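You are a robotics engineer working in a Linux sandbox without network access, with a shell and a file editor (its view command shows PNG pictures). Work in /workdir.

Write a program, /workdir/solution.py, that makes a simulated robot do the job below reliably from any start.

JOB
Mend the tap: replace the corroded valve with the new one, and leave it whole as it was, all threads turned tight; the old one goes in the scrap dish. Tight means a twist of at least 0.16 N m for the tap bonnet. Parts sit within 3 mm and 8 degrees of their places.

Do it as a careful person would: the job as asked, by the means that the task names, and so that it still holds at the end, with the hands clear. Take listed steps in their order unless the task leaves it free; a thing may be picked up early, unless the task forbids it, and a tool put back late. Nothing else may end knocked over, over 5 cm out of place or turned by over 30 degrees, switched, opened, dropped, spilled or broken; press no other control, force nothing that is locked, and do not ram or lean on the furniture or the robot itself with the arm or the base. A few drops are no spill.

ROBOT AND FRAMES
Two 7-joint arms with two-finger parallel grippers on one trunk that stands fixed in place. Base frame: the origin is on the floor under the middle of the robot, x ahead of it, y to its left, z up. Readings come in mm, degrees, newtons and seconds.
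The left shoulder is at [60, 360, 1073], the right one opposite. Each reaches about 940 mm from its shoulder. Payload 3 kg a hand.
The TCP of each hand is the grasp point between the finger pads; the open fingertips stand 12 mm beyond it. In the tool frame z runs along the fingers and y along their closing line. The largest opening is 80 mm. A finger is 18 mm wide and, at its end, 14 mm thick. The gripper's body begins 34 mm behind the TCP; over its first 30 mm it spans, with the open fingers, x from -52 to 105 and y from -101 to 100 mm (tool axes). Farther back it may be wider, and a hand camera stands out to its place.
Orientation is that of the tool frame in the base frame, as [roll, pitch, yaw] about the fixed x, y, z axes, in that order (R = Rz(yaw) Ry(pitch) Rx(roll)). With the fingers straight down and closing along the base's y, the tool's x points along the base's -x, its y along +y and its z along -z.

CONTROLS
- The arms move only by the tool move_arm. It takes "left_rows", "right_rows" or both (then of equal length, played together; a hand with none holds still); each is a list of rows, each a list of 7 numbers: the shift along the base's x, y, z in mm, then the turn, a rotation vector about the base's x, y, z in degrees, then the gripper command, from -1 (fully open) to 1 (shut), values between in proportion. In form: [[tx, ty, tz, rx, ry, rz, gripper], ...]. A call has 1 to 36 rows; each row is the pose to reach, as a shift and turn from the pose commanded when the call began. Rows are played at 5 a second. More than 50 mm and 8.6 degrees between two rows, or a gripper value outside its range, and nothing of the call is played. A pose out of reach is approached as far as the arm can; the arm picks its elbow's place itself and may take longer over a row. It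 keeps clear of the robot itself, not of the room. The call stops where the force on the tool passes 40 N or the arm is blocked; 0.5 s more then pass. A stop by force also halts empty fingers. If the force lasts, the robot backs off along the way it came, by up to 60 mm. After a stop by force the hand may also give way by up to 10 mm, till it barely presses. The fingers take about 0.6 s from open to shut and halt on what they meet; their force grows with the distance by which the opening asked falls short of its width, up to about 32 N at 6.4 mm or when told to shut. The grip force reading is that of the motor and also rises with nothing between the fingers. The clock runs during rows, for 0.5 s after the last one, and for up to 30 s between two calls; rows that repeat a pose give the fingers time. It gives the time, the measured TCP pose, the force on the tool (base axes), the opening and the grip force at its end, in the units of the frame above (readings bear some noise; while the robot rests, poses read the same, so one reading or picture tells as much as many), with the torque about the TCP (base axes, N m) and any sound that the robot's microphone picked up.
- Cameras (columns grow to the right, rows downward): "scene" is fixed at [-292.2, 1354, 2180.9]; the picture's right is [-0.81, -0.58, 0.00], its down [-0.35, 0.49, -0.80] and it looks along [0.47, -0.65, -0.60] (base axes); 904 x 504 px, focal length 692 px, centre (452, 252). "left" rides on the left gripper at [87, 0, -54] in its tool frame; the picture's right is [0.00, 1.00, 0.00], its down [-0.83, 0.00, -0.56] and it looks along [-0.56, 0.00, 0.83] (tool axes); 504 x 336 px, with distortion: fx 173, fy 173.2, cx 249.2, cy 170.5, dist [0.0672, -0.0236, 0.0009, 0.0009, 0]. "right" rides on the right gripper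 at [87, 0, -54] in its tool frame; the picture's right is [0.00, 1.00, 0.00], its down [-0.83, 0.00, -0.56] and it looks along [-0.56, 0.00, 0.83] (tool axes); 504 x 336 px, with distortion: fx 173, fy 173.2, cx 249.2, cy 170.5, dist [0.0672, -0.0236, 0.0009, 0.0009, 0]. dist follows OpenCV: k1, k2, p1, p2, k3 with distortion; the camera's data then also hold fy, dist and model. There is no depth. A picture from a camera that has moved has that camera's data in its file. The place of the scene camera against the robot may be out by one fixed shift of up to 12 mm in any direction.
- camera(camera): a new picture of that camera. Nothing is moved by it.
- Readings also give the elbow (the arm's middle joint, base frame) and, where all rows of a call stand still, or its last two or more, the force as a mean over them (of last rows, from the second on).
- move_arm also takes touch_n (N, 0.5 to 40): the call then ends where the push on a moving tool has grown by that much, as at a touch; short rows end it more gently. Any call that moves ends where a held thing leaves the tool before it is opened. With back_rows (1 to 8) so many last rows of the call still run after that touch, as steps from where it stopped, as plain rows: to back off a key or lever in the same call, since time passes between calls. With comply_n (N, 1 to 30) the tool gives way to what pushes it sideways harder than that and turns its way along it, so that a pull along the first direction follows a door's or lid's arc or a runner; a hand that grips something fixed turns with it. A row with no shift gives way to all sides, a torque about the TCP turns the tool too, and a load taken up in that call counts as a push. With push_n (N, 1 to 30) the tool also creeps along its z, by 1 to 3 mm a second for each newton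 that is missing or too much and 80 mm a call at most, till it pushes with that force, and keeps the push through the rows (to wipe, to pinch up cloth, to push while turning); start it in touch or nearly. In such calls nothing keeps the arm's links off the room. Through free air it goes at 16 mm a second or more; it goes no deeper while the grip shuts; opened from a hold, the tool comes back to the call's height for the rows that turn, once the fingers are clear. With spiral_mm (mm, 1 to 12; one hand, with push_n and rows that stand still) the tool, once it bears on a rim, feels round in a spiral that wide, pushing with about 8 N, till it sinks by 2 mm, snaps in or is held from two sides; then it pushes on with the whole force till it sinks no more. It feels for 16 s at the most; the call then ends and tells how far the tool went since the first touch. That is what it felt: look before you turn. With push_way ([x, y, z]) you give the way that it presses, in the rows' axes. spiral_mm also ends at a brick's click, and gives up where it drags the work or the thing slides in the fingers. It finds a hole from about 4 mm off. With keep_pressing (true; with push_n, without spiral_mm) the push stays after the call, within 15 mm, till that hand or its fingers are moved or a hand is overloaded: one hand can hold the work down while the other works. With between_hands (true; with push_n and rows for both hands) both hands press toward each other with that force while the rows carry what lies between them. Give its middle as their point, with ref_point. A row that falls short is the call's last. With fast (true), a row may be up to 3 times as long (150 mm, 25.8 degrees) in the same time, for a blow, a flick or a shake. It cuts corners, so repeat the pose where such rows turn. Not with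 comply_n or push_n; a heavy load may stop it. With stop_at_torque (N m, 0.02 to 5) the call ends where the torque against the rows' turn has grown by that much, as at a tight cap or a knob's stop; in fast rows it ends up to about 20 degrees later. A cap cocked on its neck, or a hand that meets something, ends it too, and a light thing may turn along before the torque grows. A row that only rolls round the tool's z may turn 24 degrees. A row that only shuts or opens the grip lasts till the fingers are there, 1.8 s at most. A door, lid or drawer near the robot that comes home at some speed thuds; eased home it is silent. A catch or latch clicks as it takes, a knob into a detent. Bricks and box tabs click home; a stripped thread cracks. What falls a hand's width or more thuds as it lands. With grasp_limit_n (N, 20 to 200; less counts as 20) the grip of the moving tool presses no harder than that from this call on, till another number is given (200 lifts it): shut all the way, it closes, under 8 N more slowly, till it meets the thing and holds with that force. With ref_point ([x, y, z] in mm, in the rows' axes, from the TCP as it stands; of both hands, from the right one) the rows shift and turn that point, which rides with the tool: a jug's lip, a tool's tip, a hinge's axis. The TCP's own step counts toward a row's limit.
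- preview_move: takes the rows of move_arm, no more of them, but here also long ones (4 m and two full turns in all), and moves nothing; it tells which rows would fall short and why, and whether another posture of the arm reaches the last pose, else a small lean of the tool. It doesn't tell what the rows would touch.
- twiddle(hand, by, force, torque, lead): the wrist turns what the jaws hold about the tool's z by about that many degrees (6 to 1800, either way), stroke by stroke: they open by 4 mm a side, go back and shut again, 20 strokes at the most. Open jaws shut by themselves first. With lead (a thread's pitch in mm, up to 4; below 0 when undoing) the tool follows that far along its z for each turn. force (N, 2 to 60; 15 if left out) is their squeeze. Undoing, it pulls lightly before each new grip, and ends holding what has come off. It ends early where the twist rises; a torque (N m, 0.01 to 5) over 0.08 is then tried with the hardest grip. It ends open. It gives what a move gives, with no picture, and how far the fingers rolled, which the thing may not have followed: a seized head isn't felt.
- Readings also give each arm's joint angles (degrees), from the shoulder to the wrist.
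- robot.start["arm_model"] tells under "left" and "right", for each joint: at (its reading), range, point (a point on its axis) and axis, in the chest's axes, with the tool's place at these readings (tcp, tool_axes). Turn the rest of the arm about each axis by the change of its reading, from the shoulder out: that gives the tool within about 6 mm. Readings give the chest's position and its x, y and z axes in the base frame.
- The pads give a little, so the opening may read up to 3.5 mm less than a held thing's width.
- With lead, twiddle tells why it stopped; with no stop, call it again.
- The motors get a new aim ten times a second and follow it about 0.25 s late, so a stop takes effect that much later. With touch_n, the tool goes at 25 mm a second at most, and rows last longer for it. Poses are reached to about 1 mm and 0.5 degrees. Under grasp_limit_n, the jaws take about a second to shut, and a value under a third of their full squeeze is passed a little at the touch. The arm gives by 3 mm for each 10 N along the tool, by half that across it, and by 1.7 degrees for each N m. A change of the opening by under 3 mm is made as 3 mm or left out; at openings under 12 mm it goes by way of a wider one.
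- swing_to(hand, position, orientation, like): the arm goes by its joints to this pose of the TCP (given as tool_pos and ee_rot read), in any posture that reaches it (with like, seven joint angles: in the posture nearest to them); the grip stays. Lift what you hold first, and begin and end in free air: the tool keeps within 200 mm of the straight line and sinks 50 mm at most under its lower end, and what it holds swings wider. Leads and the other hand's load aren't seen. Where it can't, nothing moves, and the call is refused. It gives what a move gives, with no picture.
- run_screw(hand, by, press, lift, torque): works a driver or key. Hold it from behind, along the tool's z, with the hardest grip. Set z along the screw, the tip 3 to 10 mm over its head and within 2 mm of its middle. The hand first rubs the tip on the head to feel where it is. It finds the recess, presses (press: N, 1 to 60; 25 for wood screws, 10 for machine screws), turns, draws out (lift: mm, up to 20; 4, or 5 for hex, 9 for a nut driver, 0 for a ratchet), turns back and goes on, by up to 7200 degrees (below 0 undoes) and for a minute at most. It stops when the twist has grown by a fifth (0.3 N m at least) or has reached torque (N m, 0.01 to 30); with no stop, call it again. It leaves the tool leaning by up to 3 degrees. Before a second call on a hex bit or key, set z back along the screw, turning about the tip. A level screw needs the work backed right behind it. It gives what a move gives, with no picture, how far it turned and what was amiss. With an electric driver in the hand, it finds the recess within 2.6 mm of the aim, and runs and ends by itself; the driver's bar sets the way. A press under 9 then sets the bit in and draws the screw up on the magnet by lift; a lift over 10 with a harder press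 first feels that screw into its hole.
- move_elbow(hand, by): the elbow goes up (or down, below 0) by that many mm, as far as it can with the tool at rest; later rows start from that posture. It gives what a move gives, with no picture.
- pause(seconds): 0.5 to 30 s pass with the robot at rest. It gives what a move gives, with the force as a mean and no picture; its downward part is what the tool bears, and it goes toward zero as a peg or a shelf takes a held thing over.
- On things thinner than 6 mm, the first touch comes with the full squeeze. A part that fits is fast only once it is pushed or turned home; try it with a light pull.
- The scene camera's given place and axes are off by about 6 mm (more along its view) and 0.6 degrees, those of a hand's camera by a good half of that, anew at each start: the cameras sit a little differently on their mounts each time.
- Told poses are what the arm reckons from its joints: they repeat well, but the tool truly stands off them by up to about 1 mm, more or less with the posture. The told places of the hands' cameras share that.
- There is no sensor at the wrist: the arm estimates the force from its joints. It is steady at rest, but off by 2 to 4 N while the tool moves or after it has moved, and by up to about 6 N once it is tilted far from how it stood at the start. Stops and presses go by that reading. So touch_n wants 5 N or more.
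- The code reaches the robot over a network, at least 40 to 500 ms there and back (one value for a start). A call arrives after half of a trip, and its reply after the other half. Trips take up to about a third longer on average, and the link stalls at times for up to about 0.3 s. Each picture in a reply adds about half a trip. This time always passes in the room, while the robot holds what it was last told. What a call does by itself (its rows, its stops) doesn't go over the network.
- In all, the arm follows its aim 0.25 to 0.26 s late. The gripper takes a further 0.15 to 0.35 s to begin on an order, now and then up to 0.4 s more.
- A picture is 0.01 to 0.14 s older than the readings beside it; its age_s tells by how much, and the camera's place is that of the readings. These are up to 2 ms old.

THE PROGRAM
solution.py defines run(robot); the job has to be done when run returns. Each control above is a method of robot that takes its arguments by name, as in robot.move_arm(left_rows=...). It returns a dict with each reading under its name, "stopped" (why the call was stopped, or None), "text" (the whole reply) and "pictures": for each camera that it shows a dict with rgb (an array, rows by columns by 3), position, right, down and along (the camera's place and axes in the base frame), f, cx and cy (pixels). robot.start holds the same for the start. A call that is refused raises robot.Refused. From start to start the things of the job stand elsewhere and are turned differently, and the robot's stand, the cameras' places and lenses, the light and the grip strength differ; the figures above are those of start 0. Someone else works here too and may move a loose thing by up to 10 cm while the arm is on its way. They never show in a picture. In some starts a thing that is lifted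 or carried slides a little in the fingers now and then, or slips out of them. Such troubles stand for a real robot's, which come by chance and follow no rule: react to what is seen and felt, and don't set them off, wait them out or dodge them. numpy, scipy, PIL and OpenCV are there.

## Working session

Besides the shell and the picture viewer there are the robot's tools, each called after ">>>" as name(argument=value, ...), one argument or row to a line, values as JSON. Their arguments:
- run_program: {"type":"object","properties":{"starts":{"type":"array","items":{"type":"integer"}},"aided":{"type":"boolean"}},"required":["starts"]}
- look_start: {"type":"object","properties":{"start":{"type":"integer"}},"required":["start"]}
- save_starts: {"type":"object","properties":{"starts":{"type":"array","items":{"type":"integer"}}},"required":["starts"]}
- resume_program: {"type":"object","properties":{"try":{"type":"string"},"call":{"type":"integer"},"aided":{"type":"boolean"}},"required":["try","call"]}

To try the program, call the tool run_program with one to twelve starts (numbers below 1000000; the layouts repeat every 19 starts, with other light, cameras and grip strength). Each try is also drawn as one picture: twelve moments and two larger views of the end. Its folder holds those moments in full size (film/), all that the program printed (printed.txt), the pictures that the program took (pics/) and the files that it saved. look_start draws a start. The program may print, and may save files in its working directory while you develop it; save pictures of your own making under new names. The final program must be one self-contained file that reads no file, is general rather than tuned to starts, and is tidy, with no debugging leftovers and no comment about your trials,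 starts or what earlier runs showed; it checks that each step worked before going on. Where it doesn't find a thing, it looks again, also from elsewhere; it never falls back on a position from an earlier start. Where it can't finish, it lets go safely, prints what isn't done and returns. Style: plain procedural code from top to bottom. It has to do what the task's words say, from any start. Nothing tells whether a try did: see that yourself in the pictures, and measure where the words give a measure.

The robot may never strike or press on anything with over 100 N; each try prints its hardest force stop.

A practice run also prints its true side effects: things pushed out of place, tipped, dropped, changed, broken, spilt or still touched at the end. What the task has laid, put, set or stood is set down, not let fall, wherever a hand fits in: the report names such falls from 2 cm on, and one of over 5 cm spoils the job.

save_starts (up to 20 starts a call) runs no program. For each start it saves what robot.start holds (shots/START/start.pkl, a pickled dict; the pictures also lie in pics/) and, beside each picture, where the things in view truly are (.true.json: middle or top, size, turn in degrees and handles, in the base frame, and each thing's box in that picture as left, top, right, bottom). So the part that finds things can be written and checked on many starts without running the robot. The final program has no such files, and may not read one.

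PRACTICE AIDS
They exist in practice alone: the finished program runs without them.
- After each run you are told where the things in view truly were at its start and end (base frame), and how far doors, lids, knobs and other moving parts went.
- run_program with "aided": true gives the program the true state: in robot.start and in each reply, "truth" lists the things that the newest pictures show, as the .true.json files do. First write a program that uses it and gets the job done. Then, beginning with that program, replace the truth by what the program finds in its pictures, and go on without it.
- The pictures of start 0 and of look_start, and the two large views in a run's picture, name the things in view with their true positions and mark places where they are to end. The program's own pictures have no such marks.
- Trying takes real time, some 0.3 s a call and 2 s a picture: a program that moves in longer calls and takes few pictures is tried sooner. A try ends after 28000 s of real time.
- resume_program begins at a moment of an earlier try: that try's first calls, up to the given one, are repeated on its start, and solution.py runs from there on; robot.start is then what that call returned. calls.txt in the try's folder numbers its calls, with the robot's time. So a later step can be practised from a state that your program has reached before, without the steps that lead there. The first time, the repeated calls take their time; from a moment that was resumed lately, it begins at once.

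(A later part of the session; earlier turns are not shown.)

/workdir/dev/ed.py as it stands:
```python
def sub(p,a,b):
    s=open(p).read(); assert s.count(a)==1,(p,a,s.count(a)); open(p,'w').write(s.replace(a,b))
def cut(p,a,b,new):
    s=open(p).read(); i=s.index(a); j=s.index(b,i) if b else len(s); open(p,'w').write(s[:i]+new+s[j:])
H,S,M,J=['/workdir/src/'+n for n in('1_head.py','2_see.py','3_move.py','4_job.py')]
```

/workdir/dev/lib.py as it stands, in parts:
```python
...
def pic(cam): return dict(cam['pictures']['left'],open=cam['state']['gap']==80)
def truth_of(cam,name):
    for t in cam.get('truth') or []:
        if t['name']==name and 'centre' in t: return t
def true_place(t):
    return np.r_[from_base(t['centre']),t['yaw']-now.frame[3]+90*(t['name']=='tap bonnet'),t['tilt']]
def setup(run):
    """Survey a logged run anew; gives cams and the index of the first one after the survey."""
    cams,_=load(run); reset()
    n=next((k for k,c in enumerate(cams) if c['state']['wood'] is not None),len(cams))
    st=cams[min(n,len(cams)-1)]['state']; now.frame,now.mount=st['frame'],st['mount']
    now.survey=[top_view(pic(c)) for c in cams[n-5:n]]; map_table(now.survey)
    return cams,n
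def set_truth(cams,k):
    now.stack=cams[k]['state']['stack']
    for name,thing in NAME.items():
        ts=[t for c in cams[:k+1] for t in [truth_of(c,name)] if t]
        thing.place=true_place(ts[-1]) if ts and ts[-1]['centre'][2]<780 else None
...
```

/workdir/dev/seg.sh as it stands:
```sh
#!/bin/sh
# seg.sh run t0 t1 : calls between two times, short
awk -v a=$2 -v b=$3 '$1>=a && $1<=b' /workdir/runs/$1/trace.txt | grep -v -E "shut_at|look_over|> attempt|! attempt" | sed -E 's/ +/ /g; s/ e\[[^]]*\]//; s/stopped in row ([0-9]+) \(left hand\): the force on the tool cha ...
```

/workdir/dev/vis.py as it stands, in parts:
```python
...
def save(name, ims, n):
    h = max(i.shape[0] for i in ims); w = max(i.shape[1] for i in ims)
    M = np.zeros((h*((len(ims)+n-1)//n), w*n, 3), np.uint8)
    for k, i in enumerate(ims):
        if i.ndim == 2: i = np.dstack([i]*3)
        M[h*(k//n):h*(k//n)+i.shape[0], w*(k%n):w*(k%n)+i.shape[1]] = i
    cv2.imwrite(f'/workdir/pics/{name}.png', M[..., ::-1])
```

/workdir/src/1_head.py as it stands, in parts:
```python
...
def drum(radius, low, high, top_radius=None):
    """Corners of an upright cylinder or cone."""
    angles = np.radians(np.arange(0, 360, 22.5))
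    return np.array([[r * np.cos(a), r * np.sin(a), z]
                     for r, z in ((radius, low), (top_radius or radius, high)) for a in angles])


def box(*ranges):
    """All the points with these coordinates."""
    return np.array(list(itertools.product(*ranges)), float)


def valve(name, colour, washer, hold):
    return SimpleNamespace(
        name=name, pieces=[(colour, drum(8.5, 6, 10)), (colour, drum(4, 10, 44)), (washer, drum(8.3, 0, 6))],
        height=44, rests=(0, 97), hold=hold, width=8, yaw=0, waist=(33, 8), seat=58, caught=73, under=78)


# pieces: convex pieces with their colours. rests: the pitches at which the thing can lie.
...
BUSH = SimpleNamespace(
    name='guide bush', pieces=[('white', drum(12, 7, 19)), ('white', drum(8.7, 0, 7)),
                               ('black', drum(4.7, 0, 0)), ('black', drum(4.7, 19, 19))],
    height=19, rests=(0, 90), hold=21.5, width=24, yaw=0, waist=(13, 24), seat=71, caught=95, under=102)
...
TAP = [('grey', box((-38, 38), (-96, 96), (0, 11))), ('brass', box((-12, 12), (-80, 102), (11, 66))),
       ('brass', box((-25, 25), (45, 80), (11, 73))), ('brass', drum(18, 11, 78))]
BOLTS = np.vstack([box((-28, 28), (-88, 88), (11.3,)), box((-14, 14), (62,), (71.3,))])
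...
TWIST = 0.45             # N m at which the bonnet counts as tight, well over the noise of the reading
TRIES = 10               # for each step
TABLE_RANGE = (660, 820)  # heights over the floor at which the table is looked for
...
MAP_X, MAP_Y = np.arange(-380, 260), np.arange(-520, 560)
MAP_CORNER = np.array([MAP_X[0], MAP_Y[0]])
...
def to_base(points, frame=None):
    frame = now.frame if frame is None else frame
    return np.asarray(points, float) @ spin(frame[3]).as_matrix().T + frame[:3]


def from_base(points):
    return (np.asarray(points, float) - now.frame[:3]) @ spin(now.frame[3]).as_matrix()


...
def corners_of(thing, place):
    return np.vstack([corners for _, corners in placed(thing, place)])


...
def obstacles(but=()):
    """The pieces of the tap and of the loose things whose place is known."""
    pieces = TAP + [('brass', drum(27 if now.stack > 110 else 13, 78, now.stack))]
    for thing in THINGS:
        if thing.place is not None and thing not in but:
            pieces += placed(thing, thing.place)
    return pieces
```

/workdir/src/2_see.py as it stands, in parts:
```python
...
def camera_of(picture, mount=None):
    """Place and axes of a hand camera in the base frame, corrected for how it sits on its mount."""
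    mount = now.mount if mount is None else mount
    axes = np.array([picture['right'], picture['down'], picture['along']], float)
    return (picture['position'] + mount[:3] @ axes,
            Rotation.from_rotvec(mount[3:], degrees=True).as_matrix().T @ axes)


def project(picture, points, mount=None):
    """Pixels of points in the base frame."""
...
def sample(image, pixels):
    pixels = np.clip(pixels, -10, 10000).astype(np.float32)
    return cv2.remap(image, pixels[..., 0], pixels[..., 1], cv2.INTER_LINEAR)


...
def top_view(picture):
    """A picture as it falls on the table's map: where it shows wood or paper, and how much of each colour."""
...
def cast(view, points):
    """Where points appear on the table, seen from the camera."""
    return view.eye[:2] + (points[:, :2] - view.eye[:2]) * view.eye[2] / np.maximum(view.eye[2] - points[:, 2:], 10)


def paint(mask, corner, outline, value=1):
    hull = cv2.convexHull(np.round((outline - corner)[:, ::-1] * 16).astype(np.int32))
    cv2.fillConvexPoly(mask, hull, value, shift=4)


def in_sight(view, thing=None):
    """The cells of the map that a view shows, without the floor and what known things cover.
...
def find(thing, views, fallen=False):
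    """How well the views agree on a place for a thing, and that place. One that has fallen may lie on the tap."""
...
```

```bash
cd /workdir && dev/seg.sh 025_start6 1008 1080 150 | grep -v "< find"
```

```text
1008.2 #676 [-100.5 140.1 93.8 15.2 0.1] g79.4 T-0.11 stops so far: 1, the hardest at 40 N
1008.2 #677 CAM50 new valve [1.0 0.3 79.7] y77 t0; guide bush [-98.0 141.3 10.7] y105 t90; tap bonnet [-39.9 280.3 31.7] y-90 t0; 
1008.2 < choose list160 arr 80 = (0 54.96)
1009.9 #679 [-100.5 140.2 96.2 15.2 0.1] g79.4 T-0.04 stops so far: 1, the hardest at 40 N
1012.4 #680 [-98.8 140.8 96.4 -54.9 -0.0] g79.4 T0.02 stops so far: 1, the hardest at 40 N
1013.6 #681 [-98.9 141.0 96.0 -54.7 -0.0] g79.4 T0.08 stops so far: 1, the hardest at 40 N
1013.6 #682 CAM51 new valve [1.0 0.3 79.7] y77 t0; guide bush [-98.0 141.3 10.7] y105 t90; tap bonnet [-39.9 280.3 31.7] y-90 t0; corroded valve [-46.
1013.6 < locate = [-98.3 142.1 12.0 16.6 90.0]
1013.6 < choose list38 [8.5 6.5 7.8 5.8 7.2 5.2 6.5 4.5 5.8 4.2] 46 (guide bush) = (24 17.12)
1013.6 > feel_bush (-98.28 142.06 21.50 -90.00 0) (-98.28 142.06 21.50 0.00 0)
1013.6 > feel_top (-98.28 142.06 21.50 -90.00 0) 28 13
1017.0 #684 [-98.3 142.2 96.7 -90.1 0.2] g79.4 T-0.10 stops so far: 1, the hardest at 40 N
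1018.1 #685 [-98.4 142.3 45.1 -89.9 0.3] g79.4 T-0.07 stops so far: 1, the hardest at 40 N
1020.0 #686 [-98.7 142.3 44.6 -89.9 0.2] g0.0 T-0.13 stops so far: 1, the hardest at 40 N
1022.1 #687 [-99.1 142.3 34.3 -89.9 0.2] e g0.0 T-0.12 TOUCH
1023.1 #688 [-99.1 142.3 41.6 -89.9 0.2] g0.0 T-0.09 stops so far: 1, the hardest at 40 N
1023.1 < feel_top = 22.30
1024.5 #689 [-99.0 142.3 41.7 -89.9 0.3] g50.4 T-0.09 stops so far: 1, the hardest at 40 N
1025.5 #690 [-99.3 142.3 51.2 -89.9 0.2] g50.4 T-0.18 stops so far: 1, the hardest at 40 N
1028.0 #691 [-98.5 141.7 15.7 -89.9 0.3] g50.4 T-0.09 stops so far: 1, the hardest at 40 N
1029.0 #692 [-98.5 141.8 15.8 -89.9 0.3] g50.4 T-0.10 stops so far: 1, the hardest at 40 N
1030.5 #693 [-98.4 141.8 15.9 -89.9 0.3] g18.9 T-0.04 stops so far: 1, the hardest at 40 N
1031.9 #694 [-98.5 141.8 15.9 -89.9 0.3] g50.0 T-0.05 stops so far: 1, the hardest at 40 N
1033.9 #695 [-98.8 141.4 16.2 -0.0 0.4] g50.0 T-0.07 stops so far: 1, the hardest at 40 N
1036.0 #696 [-98.8 141.6 16.2 -0.2 0.4] g21.7 T-0.07 stops so far: 1, the hardest at 40 N
1037.3 #697 [-98.8 141.6 16.2 -0.2 0.4] g45.8 T-0.06 stops so far: 1, the hardest at 40 N
1038.3 #698 [-99.2 142.4 50.7 -0.2 0.4] g45.8 T-0.33 stops so far: 1, the hardest at 40 N
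1039.3 #699 [-85.4 142.3 51.3 -0.1 0.3] g45.8 T-0.18 stops so far: 1, the hardest at 40 N
1041.8 #700 [-84.5 142.4 16.6 -0.2 0.4] g45.8 T-0.14 stops so far: 1, the hardest at 40 N
1042.7 #701 [-84.6 142.3 16.7 -0.2 0.4] g45.8 T-0.13 stops so far: 1, the hardest at 40 N
1044.3 #702 [-84.5 142.2 16.4 -0.2 0.4] g0.0 T-0.10 stops so far: 1, the hardest at 40 N
1044.3 < feel_bush = True
1044.3 > pick_up guide bush
1044.3 < choose list224 arr list224 (guide bush) = (5 46.82)
1046.2 #704 [-84.5 142.2 16.4 -0.2 0.4] g45.8 T-0.09 stops so far: 1, the hardest at 40 N
1047.3 #705 [-85.1 142.2 52.1 -0.2 0.4] g45.8 T-0.02 stops so far: 1, the hardest at 40 N
1049.0 #706 [-105.9 142.4 52.1 0.5 32.6] g45.8 T-0.01 stops so far: 1, the hardest at 40 N
1051.5 #707 [-105.3 141.8 16.8 0.4 32.6] g45.8 T-0.13 stops so far: 1, the hardest at 40 N
1052.5 #708 [-105.3 141.8 16.9 0.4 32.6] g45.8 T-0.05 stops so far: 1, the hardest at 40 N
1053.8 #709 [-105.3 141.9 16.9 0.4 32.6] g21.7 T-0.05 stops so far: 1, the hardest at 40 N
1053.8 > comes_loose 
1055.4 #710 [-105.4 142.0 24.7 0.4 32.6] g21.7 T-0.30 stops so far: 1, the hardest at 40 N
1055.4 < comes_loose = True
1055.4 > put_aside -120
1055.4 < choose list375 arr 70 (guide bush) = (94 16.00)
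1055.4 < free_spot guide bush = [-100.0 140.0]
1055.4 < choose list19 [4.0 3.0 2.0 1.0 0.0 1.0 2.0 3.0 4.0 5.0] 46 = (2 33.64)
1055.4 > set_down (-103.04 138.24 18.62 -150 -46.25)
1057.4 #713 [-105.5 141.5 72.5 0.3 32.5] g21.7 T-0.22 stops so far: 1, the hardest at 40 N
1062.6 #714 [-102.8 137.7 73.7 -150.1 -45.8] g21.7 T-0.20 stops so far: 1, the hardest at 40 N
1063.6 #715 [-103.8 138.1 53.3 -150.1 -46.1] g21.7 T-0.14 stops so far: 1, the hardest at 40 N
1067.9 #716 [-103.6 137.6 14.8 -150.1 -46.1] e g21.7 T-0.18 TOUCH
1067.9 > let_go guide bush
1069.2 #717 [-103.6 137.6 14.8 -150.1 -46.1] g43.8 T-0.20 stops so far: 1, the hardest at 40 N
1070.2 #718 [-104.2 138.1 44.3 -150.1 -46.0] g43.8 T-0.29 stops so far: 1, the hardest at 40 N
1070.2 > locate guide bush
1071.5 #719 [-103.9 138.1 44.4 -150.1 -46.1] g79.8 T-0.21 stops so far: 1, the hardest at 40 N
1071.5 < choose list160 arr 80 = (0 39.35)
1073.0 #721 [-104.0 138.2 93.9 -150.1 -46.0] g79.8 T-0.09 stops so far: 1, the hardest at 40 N
1078.2 #722 [-100.4 139.8 94.5 15.2 0.3] g79.8 T-0.30 stops so far: 1, the hardest at 40 N
1079.4 #723 [-100.7 140.1 94.2 14.9 0.2] g79.8 T-0.16 stops so far: 1, the hardest at 40 N
1079.4 #724 CAM52 new valve [1.0 0.3 79.7] y77 t0; guide bush [-101.0 139.3 8.7] y-39 t180; tap bonnet [-39.9 280.3 31.7] y-90 t0; 
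1079.4 < choose list160 arr 80 = (0 53.28)
```

```bash
cd /workdir && for s in 0; do echo == $s; python dev/ev.py 025_start$s "guide bush" "DROP guide" 1600 | grep -v -E "^[0-9]* ch|free_spot|> pick_up" | head -150; done
```

```text
== 0
524 DROP  near [-18.2 25.8 135.5 0.0 0.0]
544 CAM30 TRUE [-174.1 6.9 10.0] y-60 t90
562 < locate = [-27.0 -60.7 12.0 179.7 90.0]
574 < shut_at = 0.5
574 ! pick_up Mishap('the jaws did not close on the guide bush')
588 < locate = [-26.8 -61.0 12.0 177.4 90.0]
605 < shut_at = 0.5
605 ! pick_up Mishap('the jaws did not close on the guide bush')
624 < locate = [-175.0 7.4 12.0 215.3 90.0]
632 touch -174.6 7.1 34.0 -89.8 -0.0
641 < shut_at = 25.3
646 < shut_at = 24.9
650 < shut_at = 26.0
651 > set_down (-100.0 140.0 18.5 -60 0.0)
659 touch -99.5 139.3 20.3 -60.2 0.1
666 CAM38 TRUE [-98.4 141.0 10.0] y-110 t90
670 < locate = [-99.0 140.9 12.0 158.4 90.0]
678 touch -98.3 140.1 34.1 -89.8 -0.0
686 < shut_at = 19.4
691 < shut_at = 22.0
699 < shut_at = 15.7
708 < shut_at = 22.0
710 > set_down (-103.0 138.2 18.6 -150 -46.2)
721 touch -103.2 137.7 18.1 -150.1 -46.1
732 CAM40 TRUE [-100.4 140.0 8.0] y97 t0
736 < locate = [-100.0 140.8 9.5 0.0 0.0]
744 touch -99.5 140.2 30.8 -89.9 -0.1
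752 < shut_at = 23.1
752 > grip  (-100.0 140.8 21.5 -90.0 0) 24
755 < shut_at = 23.4
755 > grip  (-100.0 140.8 21.5 0.0 0) 24
760 < shut_at = 23.4
762 DROP  near [-15.9 22.5 135.5 0.0 0.0]
782 CAM42 TRUE [-74.1 22.1 8.0] y138 t180
795 < locate = [-75.5 23.3 9.5 0.0 0.0]
806 < shut_at = 22.3
808 > set_down (-101.0 141.7 18.1 -60 20.0)
815 touch -100.2 141.4 18.0 -60.1 20.0
823 CAM45 TRUE [-93.4 141.0 8.0] y94 t180
828 < locate = [-94.9 142.8 9.5 0.0 0.0]
836 touch -93.9 142.3 30.9 -90.0 0.0
843 < shut_at = 16.4
854 < shut_at = 23.1
855 > set_down (-104.3 137.4 17.9 -150 -46.2)
866 touch -104.0 136.8 18.5 -149.8 -46.1
877 CAM47 TRUE [-99.4 139.0 10.0] y-58 t90
882 < locate = [-100.2 139.4 12.0 27.1 90.0]
890 touch -99.8 139.6 34.1 -90.1 0.1
898 < shut_at = 25.3
903 < shut_at = 24.9
908 < shut_at = 26.0
909 > set_down (-100.0 140.0 18.5 -90 0.0)
917 touch -99.7 139.5 19.8 -90.1 -0.1
924 CAM49 TRUE [-101.4 140.0 10.0] y-138 t90
929 < locate = [-101.9 140.5 12.0 308.7 90.0]
936 touch -101.3 139.7 34.0 -90.0 0.0
944 < shut_at = 26.4
949 < shut_at = 26.0
953 < shut_at = 25.7
955 > set_down (-100.0 140.0 18.5 0 0.0)
961 touch -99.6 139.6 20.7 -0.3 -0.0
967 CAM51 TRUE [-99.4 141.0 10.0] y-124 t90
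972 < locate = [-99.6 142.6 12.0 328.4 90.0]
980 touch -98.8 142.2 34.1 -90.2 0.1
988 < shut_at = 25.7
992 < shut_at = 25.3
996 < shut_at = 23.1
998 > set_down (-100.0 140.0 18.5 -60 0.0)
1004 touch -99.4 139.2 20.8 -59.7 0.3
1011 CAM53 TRUE [-94.4 137.0 10.0] y-148 t90
1016 < locate = [-94.5 137.9 12.0 300.8 90.0]
1023 touch -94.3 137.0 34.1 -74.8 0.0
1031 < shut_at = 23.8
1036 < shut_at = 19.7
1044 touch -90.8 123.8 27.6 -75.0 0.0
1046 < shut_at = 0.5
1056 < shut_at = 22.0
1057 > set_down (-103.0 138.2 18.6 -150 -46.2)
1067 touch -102.7 137.6 18.7 -150.0 -46.2
1077 CAM55 TRUE [-98.4 142.0 8.0] y-127 t180
1082 < locate = [-99.8 143.0 9.5 0.0 0.0]
1090 touch -98.6 142.1 31.0 -90.0 -0.1
1098 < shut_at = 16.4
1108 < shut_at = 23.1
1110 > set_down (-104.3 137.4 17.9 -150 -46.2)
1120 touch -103.5 136.6 18.5 -149.9 -46.1
1131 CAM57 TRUE [-98.4 137.0 10.0] y120 t90
1136 < locate = [-98.8 137.1 12.0 29.8 90.0]
1143 touch -98.3 136.0 33.9 -74.9 -0.1
1151 < shut_at = 19.4
1156 < shut_at = 22.0
1164 < shut_at = 22.0
1172 < shut_at = 22.0
1173 > set_down (-95.8 140.0 18.0 0 0.0)
1180 touch -95.5 139.1 18.1 -0.1 0.2
1186 CAM59 TRUE [-99.4 140.0 10.0] y90 t90
1191 < locate = [-99.7 140.3 12.0 1.7 90.0]
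1199 touch -99.5 138.9 33.9 -89.9 -0.2
1207 < shut_at = 19.4
1212 < shut_at = 22.0
1220 < shut_at = 22.0
1228 < shut_at = 22.0
1229 > set_down (-97.9 136.4 18.0 -60 0.0)
1237 touch -98.1 135.6 17.3 -59.7 -0.0
1246 CAM61 TRUE [-100.4 140.0 10.0] y30 t90
1250 < locate = [-100.4 140.3 12.0 299.2 90.0]
1258 touch -100.5 139.0 34.2 -89.9 0.0
1267 < shut_at = 24.9
1271 SLIP -100.2 139.2 16.2 -0.1 0.2
1271 ! shut_at Mishap('the hand did not get to its aim (stopped in row 1 (left hand): the held thing left the tool; the commanded pose is now the measured one)')Traceback (most recent call last):
  File "/workdir/dev/ev.py", line 19, in <module>
    elif 'left the tool' in r or ('force on the tool changed' in r): print('%.0f %s %s'%(t,'SLIP' if 'left the' in r else 'touch',r.split(']')[0].split('[')[1]))
                                                                                                                                  ~~~~~~~~~~~~~~~~~~~~~~~~~~^^^
IndexError: list index out of range
```

```bash
cd /workdir && dev/seg.sh 025_start3 440 580 150 | grep -E "< find|CAM" | sed -E 's/new valve[^;]*;//; s/tap bonnet.*//' | head -50; echo; dev/seg.sh 025_start0 524 625 150 | grep -E "< find|CAM" | sed -E 's/new valve[^;]*;//; s/tap bonnet.*//' | head -50; cat dev/crop.py dev/mkset.py dev/t2.py dev/cm.py
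```

```text
 458.7 #324 CAM25  guide bush [-38.1 -10.0 16.9] y-92 t0; 
 458.7 < find guide bush (view) True = (0.76 [-38.0 -11.6 12.0 261.8 90.0])
 465.1 #328 CAM26  guide bush [-38.1 -10.0 16.9] y-92 t0; 
 465.1 < find guide bush (view) True = (0.49 [-39.9 -31.3 12.0 95.9 90.0])
 469.0 #333 CAM27  guide bush [-38.1 -10.0 16.9] y-92 t0; 
 469.0 < find guide bush (view) True = (0.52 [-48.6 -31.0 45.2 0.9 68.0])
 471.8 #337 CAM28  guide bush [-38.1 -10.0 16.9] y-92 t0; 
 471.8 < find guide bush (view) True = (0.61 [-46.7 -70.2 80.3 185.7 123.9])
 476.5 #341 CAM29  guide bush [-38.1 -10.0 16.9] y-92 t0; 
 476.5 < find guide bush (view) True = (0.72 [-39.3 -9.7 22.9 2.0 0.9])
 481.8 #345 CAM30  guide bush [-38.1 -10.0 16.9] y-92 t0; 
 481.8 < find guide bush (view) True = (0.46 [-29.9 -30.7 12.0 89.2 90.0])
 486.2 #350 CAM31  guide bush [-38.1 -10.0 16.9] y-92 t0; 
 486.2 < find guide bush (view) True = (0.69 [-29.1 -2.9 12.0 272.3 90.0])
 489.9 #354 CAM32  guide bush [-38.1 -10.0 16.9] y-92 t0; 
 489.9 < find guide bush (view) True = (0.50 [-35.0 32.8 12.0 321.2 90.0])
 495.1 #359 CAM33  guide bush [-38.1 -10.0 16.9] y-92 t0; 
 495.1 < find guide bush (view) True = (0.69 [-51.0 -0.8 60.7 97.8 130.6])
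 501.6 #363 CAM34  guide bush [-38.1 -10.0 16.9] y-92 t0; 
 501.6 < find guide bush (view) True = (0.69 [-37.5 -14.2 9.5 0.0 0.0])
 508.1 #367 CAM35  guide bush [-38.1 -10.0 16.9] y-92 t0; 
 508.1 < find guide bush (view) True = (0.41 [-38.7 -36.3 12.0 128.9 90.0])
 514.6 #372 CAM36  guide bush [-38.1 -10.0 16.9] y-92 t0; 
 514.6 < find guide bush (view) True = (0.80 [-40.1 -12.6 12.0 241.2 90.0])
 518.9 #376 CAM37  guide bush [-38.1 -10.0 16.9] y-92 t0; 
 518.9 < find guide bush (view) True = (0.71 [-41.2 -4.6 31.3 285.4 87.4])
 523.9 #380 CAM38  guide bush [-38.1 -10.0 16.9] y-92 t0; 
 523.9 < find guide bush (view) True = (0.54 [-31.2 -59.3 12.0 261.8 90.0])
 528.2 #385 CAM39  guide bush [-38.1 -10.0 16.9] y-92 t0; 
 528.2 < find guide bush (view) True = (0.71 [-38.2 -4.6 9.5 0.0 0.0])
 533.0 #389 CAM40  guide bush [-38.1 -10.0 16.9] y-92 t0; 
 533.0 < find guide bush (view) True = (0.49 [-34.2 32.7 12.0 146.4 90.0])
 537.9 #394 CAM41  guide bush [-38.1 -10.0 16.9] y-92 t0; 
 537.9 < find guide bush (view) True = (0.68 [-32.6 -1.6 15.0 98.9 46.6])
 542.8 #398 CAM42  guide bush [-38.1 -10.0 16.9] y-92 t0; 
 542.8 < find guide bush (view) True = (0.79 [-39.2 -14.0 9.5 0.0 0.0])
 549.3 #402 CAM43  guide bush [-38.1 -10.0 16.9] y-92 t0; 
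 549.3 < find guide bush (view) True = (0.39 [-40.4 -29.8 12.0 255.9 90.0])
 555.1 #407 CAM44  guide bush [-38.1 -10.0 16.9] y-92 t0; 
 555.1 < find guide bush (view) True = (0.78 [-44.5 8.3 45.6 291.1 73.1])
 560.4 #411 CAM45  guide bush [-38.1 -10.0 16.9] y-92 t0; 
 560.4 < find guide bush (view) True = (0.74 [-41.3 -3.3 31.1 282.1 81.0])
 565.3 #415 CAM46  guide bush [-38.1 -10.0 16.9] y-92 t0; 
 565.3 < find guide bush (view) True = (0.52 [-31.4 -59.5 12.0 261.1 90.0])
 570.5 #420 CAM47  guide bush [-38.1 -10.0 16.9] y-92 t0; 
 570.5 < find guide bush (view) True = (0.65 [-29.1 -5.9 12.0 270.0 90.0])
 575.3 #424 CAM48  guide bush [-38.1 -10.0 16.9] y-92 t0; 
 575.3 < find guide bush (view) True = (0.50 [-29.8 33.5 12.6 179.7 113.3])

 544.1 #382 CAM30  guide bush [-174.1 6.9 10.0] y-60 t90; 
 544.1 < find guide bush (view) True = (0.77 [24.9 87.5 12.0 -6.5 90.0])
 550.4 #386 CAM31  
 550.4 < find guide bush (view) True = (0.60 [-19.2 -57.0 12.0 17.1 90.0])
 555.3 #390 CAM32  guide bush [-174.1 6.9 10.0] y-60 t90; 
 555.3 < find guide bush (view) True = (0.70 [-27.5 -59.9 12.0 181.4 90.0])
 555.3 < find guide bush (view view) True = (0.52 [-24.8 -57.5 12.0 -11.1 90.0])
 561.9 #394 CAM33  guide bush [-174.1 6.9 10.0] y-60 t90; 
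 561.9 < find guide bush (view) True = (0.76 [-174.0 6.6 12.0 214.5 90.0])
 561.9 < find guide bush (view view) True = (0.66 [-27.0 -60.7 12.0 179.7 90.0])
 582.3 #410 CAM34  guide bush [-174.1 6.9 10.0] y-60 t90; 
 582.3 < find guide bush (view) True = (0.69 [-29.6 -60.2 12.0 24.5 90.0])
 588.2 #414 CAM35  guide bush [-174.1 6.9 10.0] y-60 t90; 
 588.2 < find guide bush (view) True = (0.72 [-15.8 -97.6 75.1 -2.6 61.7])
 588.2 < find guide bush (view view) True = (0.63 [-26.8 -61.0 12.0 177.4 90.0])
 618.7 #432 CAM36  guide bush [-174.1 6.9 10.0] y-60 t90; 
 618.7 < find guide bush (view) True = (0.75 [-175.8 8.2 12.0 215.4 90.0])
 623.6 #436 CAM37  guide bush [-174.1 6.9 10.0] y-60 t90; 
 623.6 < find guide bush (view) True = (0.76 [-175.3 8.5 12.0 229.7 90.0])
 623.6 < find guide bush (view view) True = (0.75 [-175.0 7.4 12.0 215.3 90.0])
# crop.py run:cam:name ... : crops round the true place
from lib import *
ims=[]
for a in sys.argv[1:]:
    run,ks,name=a.split(':'); cams,_=load(run); name=[n for n in NAME if name in n][0]
    for k in map(int,ks.split(',')):
        c=cams[k]; now.frame,now.mount=c['state']['frame'],c['state']['mount']; p=pic(c)
        t=[t for cc in cams[:k+1] for t in [truth_of(cc,name)] if t][-1]
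        u=project(p,np.array(t['centre'])).astype(int); R=int(__import__("os").environ.get("R",70))
        im=cv2.copyMakeBorder(p['rgb'],R,R,R,R,cv2.BORDER_CONSTANT); u=np.clip(u,0,[503,335])
        im=cv2.resize(im[u[1]:u[1]+2*R,u[0]:u[0]+2*R],None,fx=140/R,fy=140/R,interpolation=cv2.INTER_CUBIC)
        cv2.putText(im,'%s:%d t%d'%(run[-6:],k,t['tilt']),(2,12),0,.45,(255,255,0)); ims.append(im)
save('a',ims,4)
# pairs of close views of fallen or moved things -> set.pkl
from lib import *
out=[]
for d in sorted(sum([glob.glob('/workdir/runs/%s*'%a) for a in sys.argv[1:]],[])):
    run=d.split('/')[-1]; cams,_=load(run); used=set()
    for k in range(1,len(cams)):
        if cams[k-1]['state']['wood'] is None: continue
        now.frame=cams[k]['state']['frame']
        for n in list(NAME)[:4]:
            a,b=truth_of(cams[k-1],n),truth_of(cams[k],n)
            if not(a and b) or a['centre']!=b['centre'] or cams[k]['state']['places'][NAME[n].name] is not None: continue
            P=[from_base(c['pose']['left_tool_pos']) for c in cams[k-1:k+1]]; c=from_base(a['centre'])
            if max(np.linalg.norm(p[:2]-c[:2]) for p in P)>45 or max(p[2]-c[2] for p in P)>150: continue
            key=(n,tuple(a['centre']))
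            if key in used or (a['tilt']<8 and abs(c[0])+abs(c[1])<5): continue
            used.add(key); out.append((run,k,n,a['tilt']))
pickle.dump(out,open('set.pkl','wb'))
import collections; print(collections.Counter((n,t) for _,_,n,t in out))
# two-view fits on the set; argument: part of a name, 'all' to list all, 'up' to take standing ones as well
from lib import *
from multiprocessing import Pool
S=[s for s in pickle.load(open('set.pkl','rb')) if sys.argv[1] in s[2] and (s[3]>8 or 'up' in sys.argv)]
def work(run):
    cams,n=setup(run); out=[]
    for r,k,name,_ in S:
        if r!=run: continue
        thing=NAME[name]; set_truth(cams,k); t=true_place(truth_of(cams[k],name)); thing.place=None
        t[3]+=90*(thing is not BONNET)
        ps=[pic(cams[k]),pic(cams[k-1])]; vs=[top_view(p) for p in ps]; t0=time.time()
        q,pl=find(thing,vs,True); dt=time.time()-t0
        if pl is None: out.append((r,k,name,t,0,None,dt,None)); continue
        ims=[]
        for p in ps:
            R=45; u=np.clip(project(p,to_base(t[:3])).astype(int),R,[504-R,336-R]); z=140/2/R*1.3
            im=cv2.resize(p['rgb'][u[1]-R:u[1]+R,u[0]-R:u[0]+R],None,fx=z,fy=z,interpolation=cv2.INTER_CUBIC)
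            for _,c in placed(thing,pl): cv2.polylines(im,[cv2.convexHull(((project(p,to_base(c))-u+R+.5)*z).astype(np.int32))],True,(0,255,0),1)
            cv2.putText(im,'%s:%d'%(r[1:3]+r[8:],k),(2,12),0,.4,(255,255,0)); ims.append(im)
        out.append((r,k,name,t,q,pl,dt,ims))
    return out
R=sum(Pool(2).map(work,sorted({s[0] for s in S})),[]); ims=[]; E=[]
for r,k,name,t,q,pl,dt,im in R:
    if pl is None: print(r,k,name,'none'); continue
    e=np.linalg.norm(pl[:3]-t[:3]); h=abs((pl[3]-t[3]+90)%180-90)*(25<t[4]<155); dp=abs(pl[4]-t[4]); E.append((q,e,h,dp,dt))
    bad=e>4 or h>20 or dp>15 or q<.55
    if bad or 'all' in sys.argv: print(r[1:3],r[9:],k,name[:6],'q%.2f e%.1f h%.0f'%(q,e,h),'pitch',round(pl[4]),'true',t[[0,1,2,4]].round().astype(int)); ims+=im
E=np.array(E); print(len(E),'q min/med',E[:,0].min().round(2),np.median(E[:,0]).round(2),'mean e,h,dp,t',E[:,1:].mean(0).round(2))
if ims: save('a',ims[:36],6)
from lib import *
rows=[]
for a in sys.argv[1:]:
    run,k,name=a.split(':'); k=int(k); name=[n for n in NAME if name in n][0]
    cams,n=setup(run); set_truth(cams,k); p=pic(cams[k]); v=top_view(p); t=true_place(truth_of(cams[k],name))
    i,j=(cast(v,t[None,:3])[0]-MAP_CORNER).astype(int); w=np.s_[i-35:i+35,j-35:j+35]
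    x,y,z=np.broadcast_arrays(MAP_X[:,None],MAP_Y,0); rgb=sample(p['rgb'],project(p,to_base(np.stack([x,y,z],-1))))
    rows.append([cv2.resize(m,None,fx=2,fy=2) for m in [rgb[w]]+[(np.clip(getattr(v,c)[w],0,1)*255).astype(np.uint8) for c in ('white','grey','black')+(('edge',) if hasattr(v,'edge') else ())]])
save('a',[r[k] for k in range(len(rows[0])) for r in rows],len(rows))
```

```bash
cd /workdir/dev && cat lib.py && python - <<'E'
from lib import *
ims=[]
for run,ks in (('025_start3',(25,26,29)),('025_start0',(30,32,34)),('025_start7',(28,30,33)),('025_start2',(40,41,42))):
    cams,n=setup(run)
    for k in ks:
        k=min(k,len(cams)-1)
        set_truth(cams,k); p=pic(cams[k]); ims.append(cv2.resize(p['rgb'][:250,100:400],None,fx=1.3,fy=1.3))
save('a',ims,3)
E
```

```text
import sys,glob,json,pickle,time
from vis import save, logpics, start
exec(''.join(open(f).read() for f in sorted(glob.glob('/workdir/src/[0-9]_*.py'))))
NAME={'tap bonnet':BONNET,'guide bush':BUSH,'new valve':NEW_VALVE,'corroded valve':OLD_VALVE,'scrap dish':DISH}
def reset():
    now.frame=np.array([0,0,740,0.]); now.mount=np.zeros(6); now.wood=None; now.neutral=None; now.floor=np.zeros((len(MAP_X),len(MAP_Y)),bool); now.stack=134; now.held=None
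    for t in THINGS: t.place=None
def load(run):
    L=pickle.load(open(f'/workdir/runs/{run}/log.pkl','rb'))
    return [r for t,r in L if t=='cam'],L[-1][1]
def pic(cam): return dict(cam['pictures']['left'],open=cam['state']['gap']==80)
def truth_of(cam,name):
    for t in cam.get('truth') or []:
        if t['name']==name and 'centre' in t: return t
def true_place(t):
    return np.r_[from_base(t['centre']),t['yaw']-now.frame[3]+90*(t['name']=='tap bonnet'),t['tilt']]
def setup(run):
    """Survey a logged run anew; gives cams and the index of the first one after the survey."""
    cams,_=load(run); reset()
    n=next((k for k,c in enumerate(cams) if c['state']['wood'] is not None),len(cams))
    st=cams[min(n,len(cams)-1)]['state']; now.frame,now.mount=st['frame'],st['mount']
    now.survey=[top_view(pic(c)) for c in cams[n-5:n]]; map_table(now.survey)
    return cams,n
def set_truth(cams,k):
    now.stack=cams[k]['state']['stack']
    for name,thing in NAME.items():
        ts=[t for c in cams[:k+1] for t in [truth_of(c,name)] if t]
        thing.place=true_place(ts[-1]) if ts and ts[-1]['centre'][2]<780 else None
def colours(v): return (np.clip(np.dstack([v.brass+v.white,v.green+v.white,v.grey])+v.wood[...,None]*.2,0,1)*255*v.seen[...,None]).astype(np.uint8)
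```

View /workdir/pics/a.png

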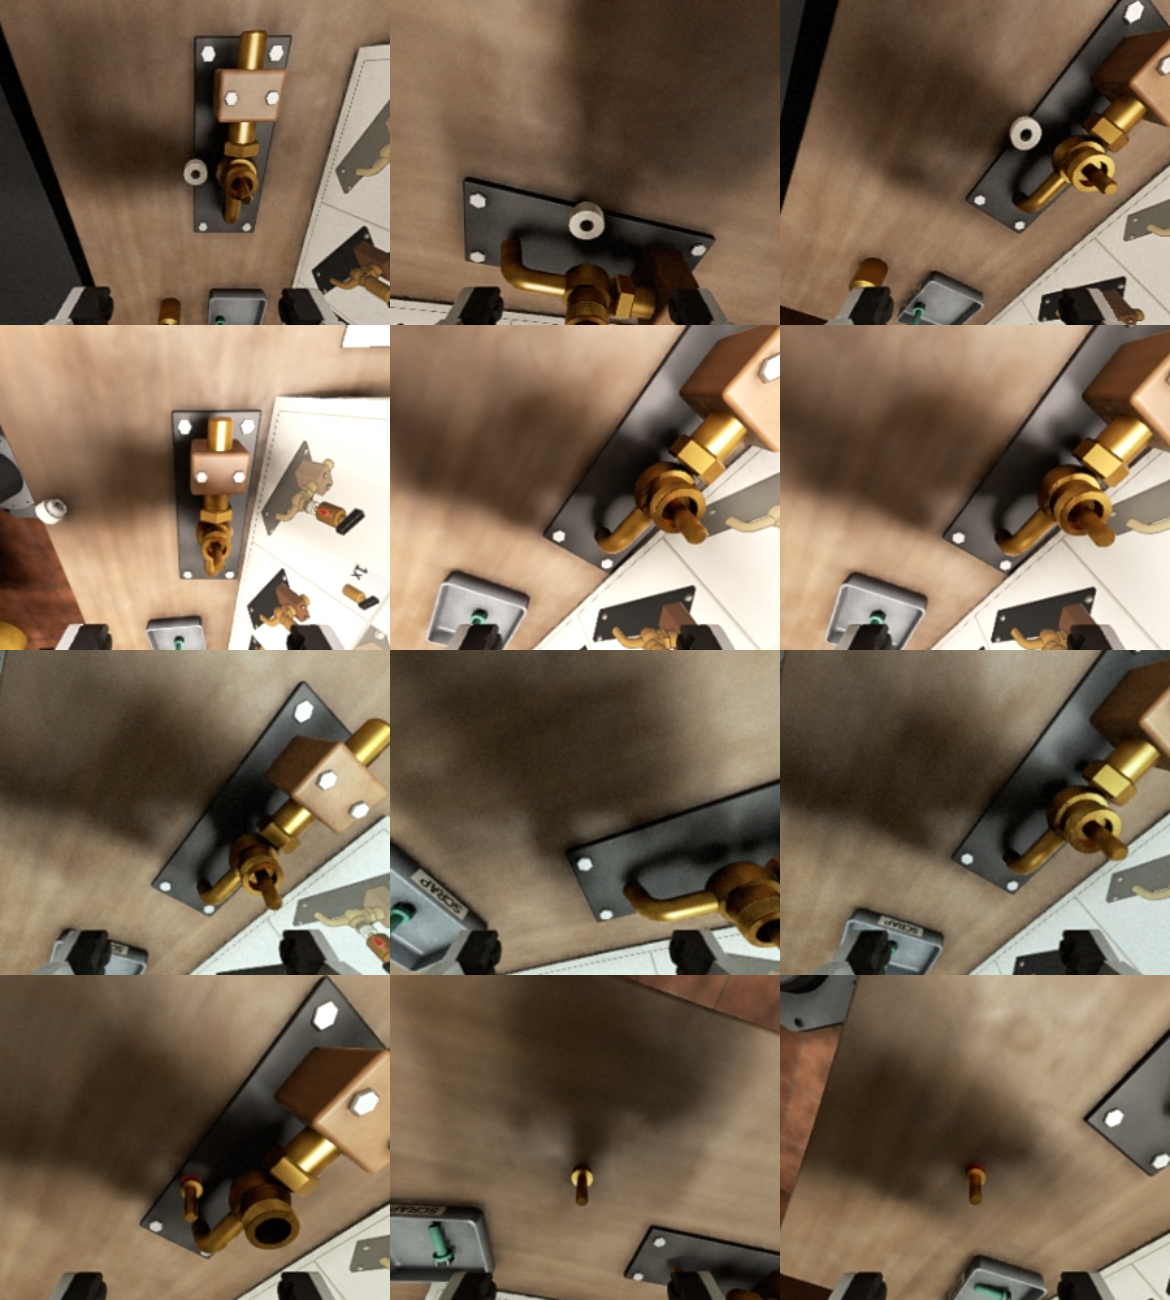

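```bash
cd /workdir/dev && ls ../runs | sed 's/_start.*//' | uniq -c | tr '\n' ' '; cat > w1.py <<'E'
from lib import *
from multiprocessing import Pool
def blue_of(p):
    logs=np.log(cv2.GaussianBlur(p['rgb'].astype(np.float32),(0,0),.7)+6)
    x,y,z=np.broadcast_arrays(MAP_X[:,None],MAP_Y,0)
    return sample(logs[...,2],project(p,to_base(np.stack([x,y,z],-1))))
def work(run):
    try: cams,n=setup(run)
    except Exception as e: return None
    G=[];B=[]
    ks=list(range(n-3,len(cams))); ks=ks[::max(1,len(ks)//14)]
    for k in ks:
        set_truth(cams,k); p=pic(cams[k]); v=top_view(p); b=blue_of(p)
        w=v.wood.astype(np.float32); b=b-cv2.blur(b*w,(91,91))/(cv2.blur(w,(91,91))+1e-3)
        m=np.zeros(b.shape,np.uint8); paint(m,MAP_CORNER,cast(v,box((-34,34),(-92,92),(11,))))
        o=np.zeros(b.shape,np.uint8)
        for c,cs in obstacles()[1:]: paint(o,MAP_CORNER,cast(v,cs))
        t=truth_of(cams[k],'guide bush')
        if t: paint(o,MAP_CORNER,cast(v,corners_of(BUSH,true_place(t))))
        for bo in BOLTS: paint(o,MAP_CORNER,cast(v,drum(6,0,1)+bo))
        m=(m>0)&(cv2.dilate(o,np.ones((7,7),np.uint8))==0)&v.seen
        if m.sum()>500: G.append(np.percentile(b[m],98))
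        if t and t['centre'][2]<780:
            m=np.zeros(b.shape,np.uint8); paint(m,MAP_CORNER,cast(v,drum(10,0,19)+from_base(t['centre'])-[0,0,9.5])); m=(m>0)&v.seen
            if m.sum()>200: B.append(np.percentile(b[m],[30,50,80]))
    return run,G,B
runs=[d.split('/')[-1] for d in sorted(glob.glob('/workdir/runs/025*')+glob.glob('/workdir/runs/022*'))]
for r in Pool(2).map(work,runs):
    if r: print(r[0],'glare max %.2f med %.2f'%(max(r[1]),np.median(r[1])),'bush',len(r[2]),np.min(r[2],0).round(2) if r[2] else '',np.median(r[2],0).round(2) if r[2] else '')
E
python w1.py
```

```text
      1 002       1 003       1 004       1 005       1 006       1 007       1 008       1 009       1 010       1 011       1 012       1 013       1 014       1 015       4 016       1 017       3 018       3 019      12 020       4 021      12 022       2 023       8 024       8 025 022_start102 glare max 0.60 med -0.01 bush 2 [0.14 0.89 0.99] [0.42 0.96 1.06]
022_start113 glare max 0.76 med 0.20 bush 2 [0.45 0.82 1.04] [0.48 0.96 1.12]
022_start114 glare max 0.79 med 0.02 bush 3 [-0.1   0.23  0.71] [0.3  0.75 0.88]
022_start115 glare max 0.60 med 0.04 bush 2 [0.41 0.88 0.99] [0.54 0.94 1.04]
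022_start116 glare max 0.70 med 0.07 bush 4 [0.05 0.62 0.76] [0.49 0.92 1.04]
022_start117 glare max 1.00 med 0.09 bush 16 [-0.17  0.56  0.77] [0.75 1.01 1.17]
022_start118 glare max 0.57 med -0.09 bush 2 [0.48 0.85 0.95] [0.6 0.9 1. ]
022_start119 glare max 0.60 med 0.20 bush 2 [0.38 0.9  1.04] [0.53 0.97 1.11]
022_start120 glare max 0.69 med -0.04 bush 2 [0.41 0.73 0.85] [0.46 0.84 0.94]
022_start121 glare max 0.53 med 0.09 bush 2 [0.26 0.86 0.95] [0.48 0.9  1.01]
022_start122 glare max 0.51 med 0.05 bush 2 [0.34 0.8  0.91] [0.51 0.85 0.95]
022_start123 glare max 0.54 med 0.14 bush 1 [-0.29  0.03  0.71] [-0.29  0.03  0.71]
025_start0 glare max 0.45 med 0.12 bush 6 [0.27 0.68 0.8 ] [0.52 0.72 0.87]
025_start1 glare max 0.61 med -0.03 bush 7 [-0.44 -0.15  0.77] [0.58 0.92 1.1 ]
025_start2 glare max 0.39 med 0.13 bush 2 [-0.33  0.06  0.78] [0.21 0.54 0.98]
025_start3 glare max 0.65 med 0.20 bush 11 [-0.13  0.75  0.91] [0.62 0.94 1.12]
025_start4 glare max 0.43 med -0.08 bush 7 [-0.45  0.05  0.54] [0.37 0.71 0.94]
025_start5 glare max 1.01 med -0.06 bush 7 [-0.42 -0.16  0.62] [0.33 0.75 0.91]
025_start6 glare max 0.16 med -0.08 bush 13 [-0.7  -0.47 -0.34] [0.6  0.78 0.87]
025_start7 glare max 0.73 med 0.22 bush 1 [-0.27  0.22  0.66] [-0.27  0.22  0.66]
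```

```bash
cd /workdir && cp -r src dev/src_v3 && cd dev && python - <<'E'
from ed import *
sub(S,'''    return SimpleNamespace(
        eye=from_base(camera_of(picture)[0]), seen=seen, wood=wood, paper=paper,
        brass=np.clip((warm - 0.1) / 0.2, 0, 1), green=np.clip((-red - 0.3) / 0.2, 0, 1), grey=grey,
        black=black, dark=np.maximum(grey, black), white=grey * np.clip((light + 0.5) / 0.4, 0, 1))
''','''    view = SimpleNamespace(
        eye=from_base(camera_of(picture)[0]), seen=seen, wood=wood, paper=paper,
        brass=np.clip((warm - 0.1) / 0.2, 0, 1), green=np.clip((-red - 0.3) / 0.2, 0, 1), grey=grey,
        black=black, dark=np.maximum(grey, black))

    # The plate is glossy and its bolts are bright, so it takes more to count as white there.
    gloss = np.zeros(seen.shape, np.uint8)
    paint(gloss, MAP_CORNER, cast(view, TAP[0][1]))
    for bolt in BOLTS:
        paint(gloss, MAP_CORNER, cast(view, bolt + drum(6, 0, 0)), 3)
    view.white = grey * np.clip((light + 0.5 - GL * gloss) / 0.4, 0, 1)
    return view
''')
sub(H,"TRIES = 10 ","GL = 0.35\nTRIES = 10 ")
E
cat > w2.py <<'E'
# single-view bush hits in logged views: false ones and true ones near the plate
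from lib import *
import lib
from multiprocessing import Pool
if len(sys.argv)>1: lib.GL=float(sys.argv[1])
def work(a):
    run,k0,k1=a
    cams,n=setup(run); out=[]
    for k in range(k0,min(k1,len(cams))):
        set_truth(cams,k); t=truth_of(cams[k],'guide bush'); BUSH.place=None
        q,pl=find(BUSH,[top_view(pic(cams[k]))],True)
        e=np.linalg.norm(cast(top_view(pic(cams[k])),np.array([pl[:3],from_base(t['centre'])])).T@[1,-1]) if t and pl is not None else 99
        out.append('%.2f%s'%(q,'' if e<8 else 'F'))
    return run+' '+' '.join(out)
print('\n'.join(Pool(2).map(work,[('025_start3',25,37),('025_start0',30,38),('025_start7',26,40),('025_start2',47,61)])))
E
python w2.py 0.35; python w2.py 0.55
```

```text
025_start3 0.79 0.23 0.35 0.55 0.76 0.43 0.67 0.37 0.78 0.68 0.17F 0.80
025_start0 0.81 0.47F 0.65F 0.76 0.62F 0.78 0.75 0.76
025_start7 0.22F 0.18F 0.28F 0.00F 0.44F 0.34F 0.20F 0.00F 0.36F 0.19F 0.49F 0.21F 0.31F 0.00F
025_start2 0.31F 0.00F 0.00F 0.00F 0.74 0.79 0.16F 0.00F 0.00F 0.00F 0.25F 0.26F 0.00F 0.24F
025_start3 0.77 0.18F 0.33 0.55 0.77 0.41 0.63 0.33 0.74 0.61 0.17F 0.78
025_start0 0.81 0.47F 0.65F 0.76 0.62F 0.78 0.75 0.76
025_start7 0.22F 0.18F 0.28F 0.00F 0.37F 0.12F 0.00F 0.00F 0.20F 0.19F 0.14F 0.20F 0.21F 0.00F
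025_start2 0.31F 0.00F 0.00F 0.00F 0.74 0.79 0.16F 0.00F 0.00F 0.00F 0.25F 0.26F 0.00F 0.00F
```

```bash
cd /workdir/dev && cat > w3.py <<'E'
from lib import *
rows=[]
for a in sys.argv[1:]:
    run,ks=a.split(':'); cams,n=setup(run)
    for k in map(int,ks.split(',')):
        set_truth(cams,k); BUSH.place=None; p=pic(cams[k]); v=top_view(p); q,pl=find(BUSH,[v],True); print(run,k,round(q,2),pl.round())
        i,j=(cast(v,pl[None,:3])[0]-MAP_CORNER).astype(int); w=np.s_[i-45:i+45,j-45:j+45]
        x,y,z=np.broadcast_arrays(MAP_X[:,None],MAP_Y,0); rgb=sample(p['rgb'],project(p,to_base(np.stack([x,y,z],-1))))
        s=in_sight(v,BUSH)
        rows.append([cv2.resize(m,None,fx=2,fy=2) for m in [rgb[w]]+[(np.clip(m[w],0,1)*255).astype(np.uint8) for m in (v.white,v.grey,s*1.)]])
save('a',[r[k] for k in range(len(rows[0])) for r in rows],len(rows))
E
python w3.py 025_start3:26,27,30,32 025_start0:32,34
```

```text
025_start3 26 0.23 [-36.  -5.  12. 285.  90.]
025_start3 27 0.35 [-47. -10.  45. 233.  97.]
025_start3 30 0.43 [-30.  -7.  12.  85.  90.]
025_start3 32 0.37 [-39. -17.  14. 278.  72.]
025_start0 32 0.65 [57. 95. 28. -6. 50.]
025_start0 34 0.62 [30. 39. 51.  5. 59.]
```

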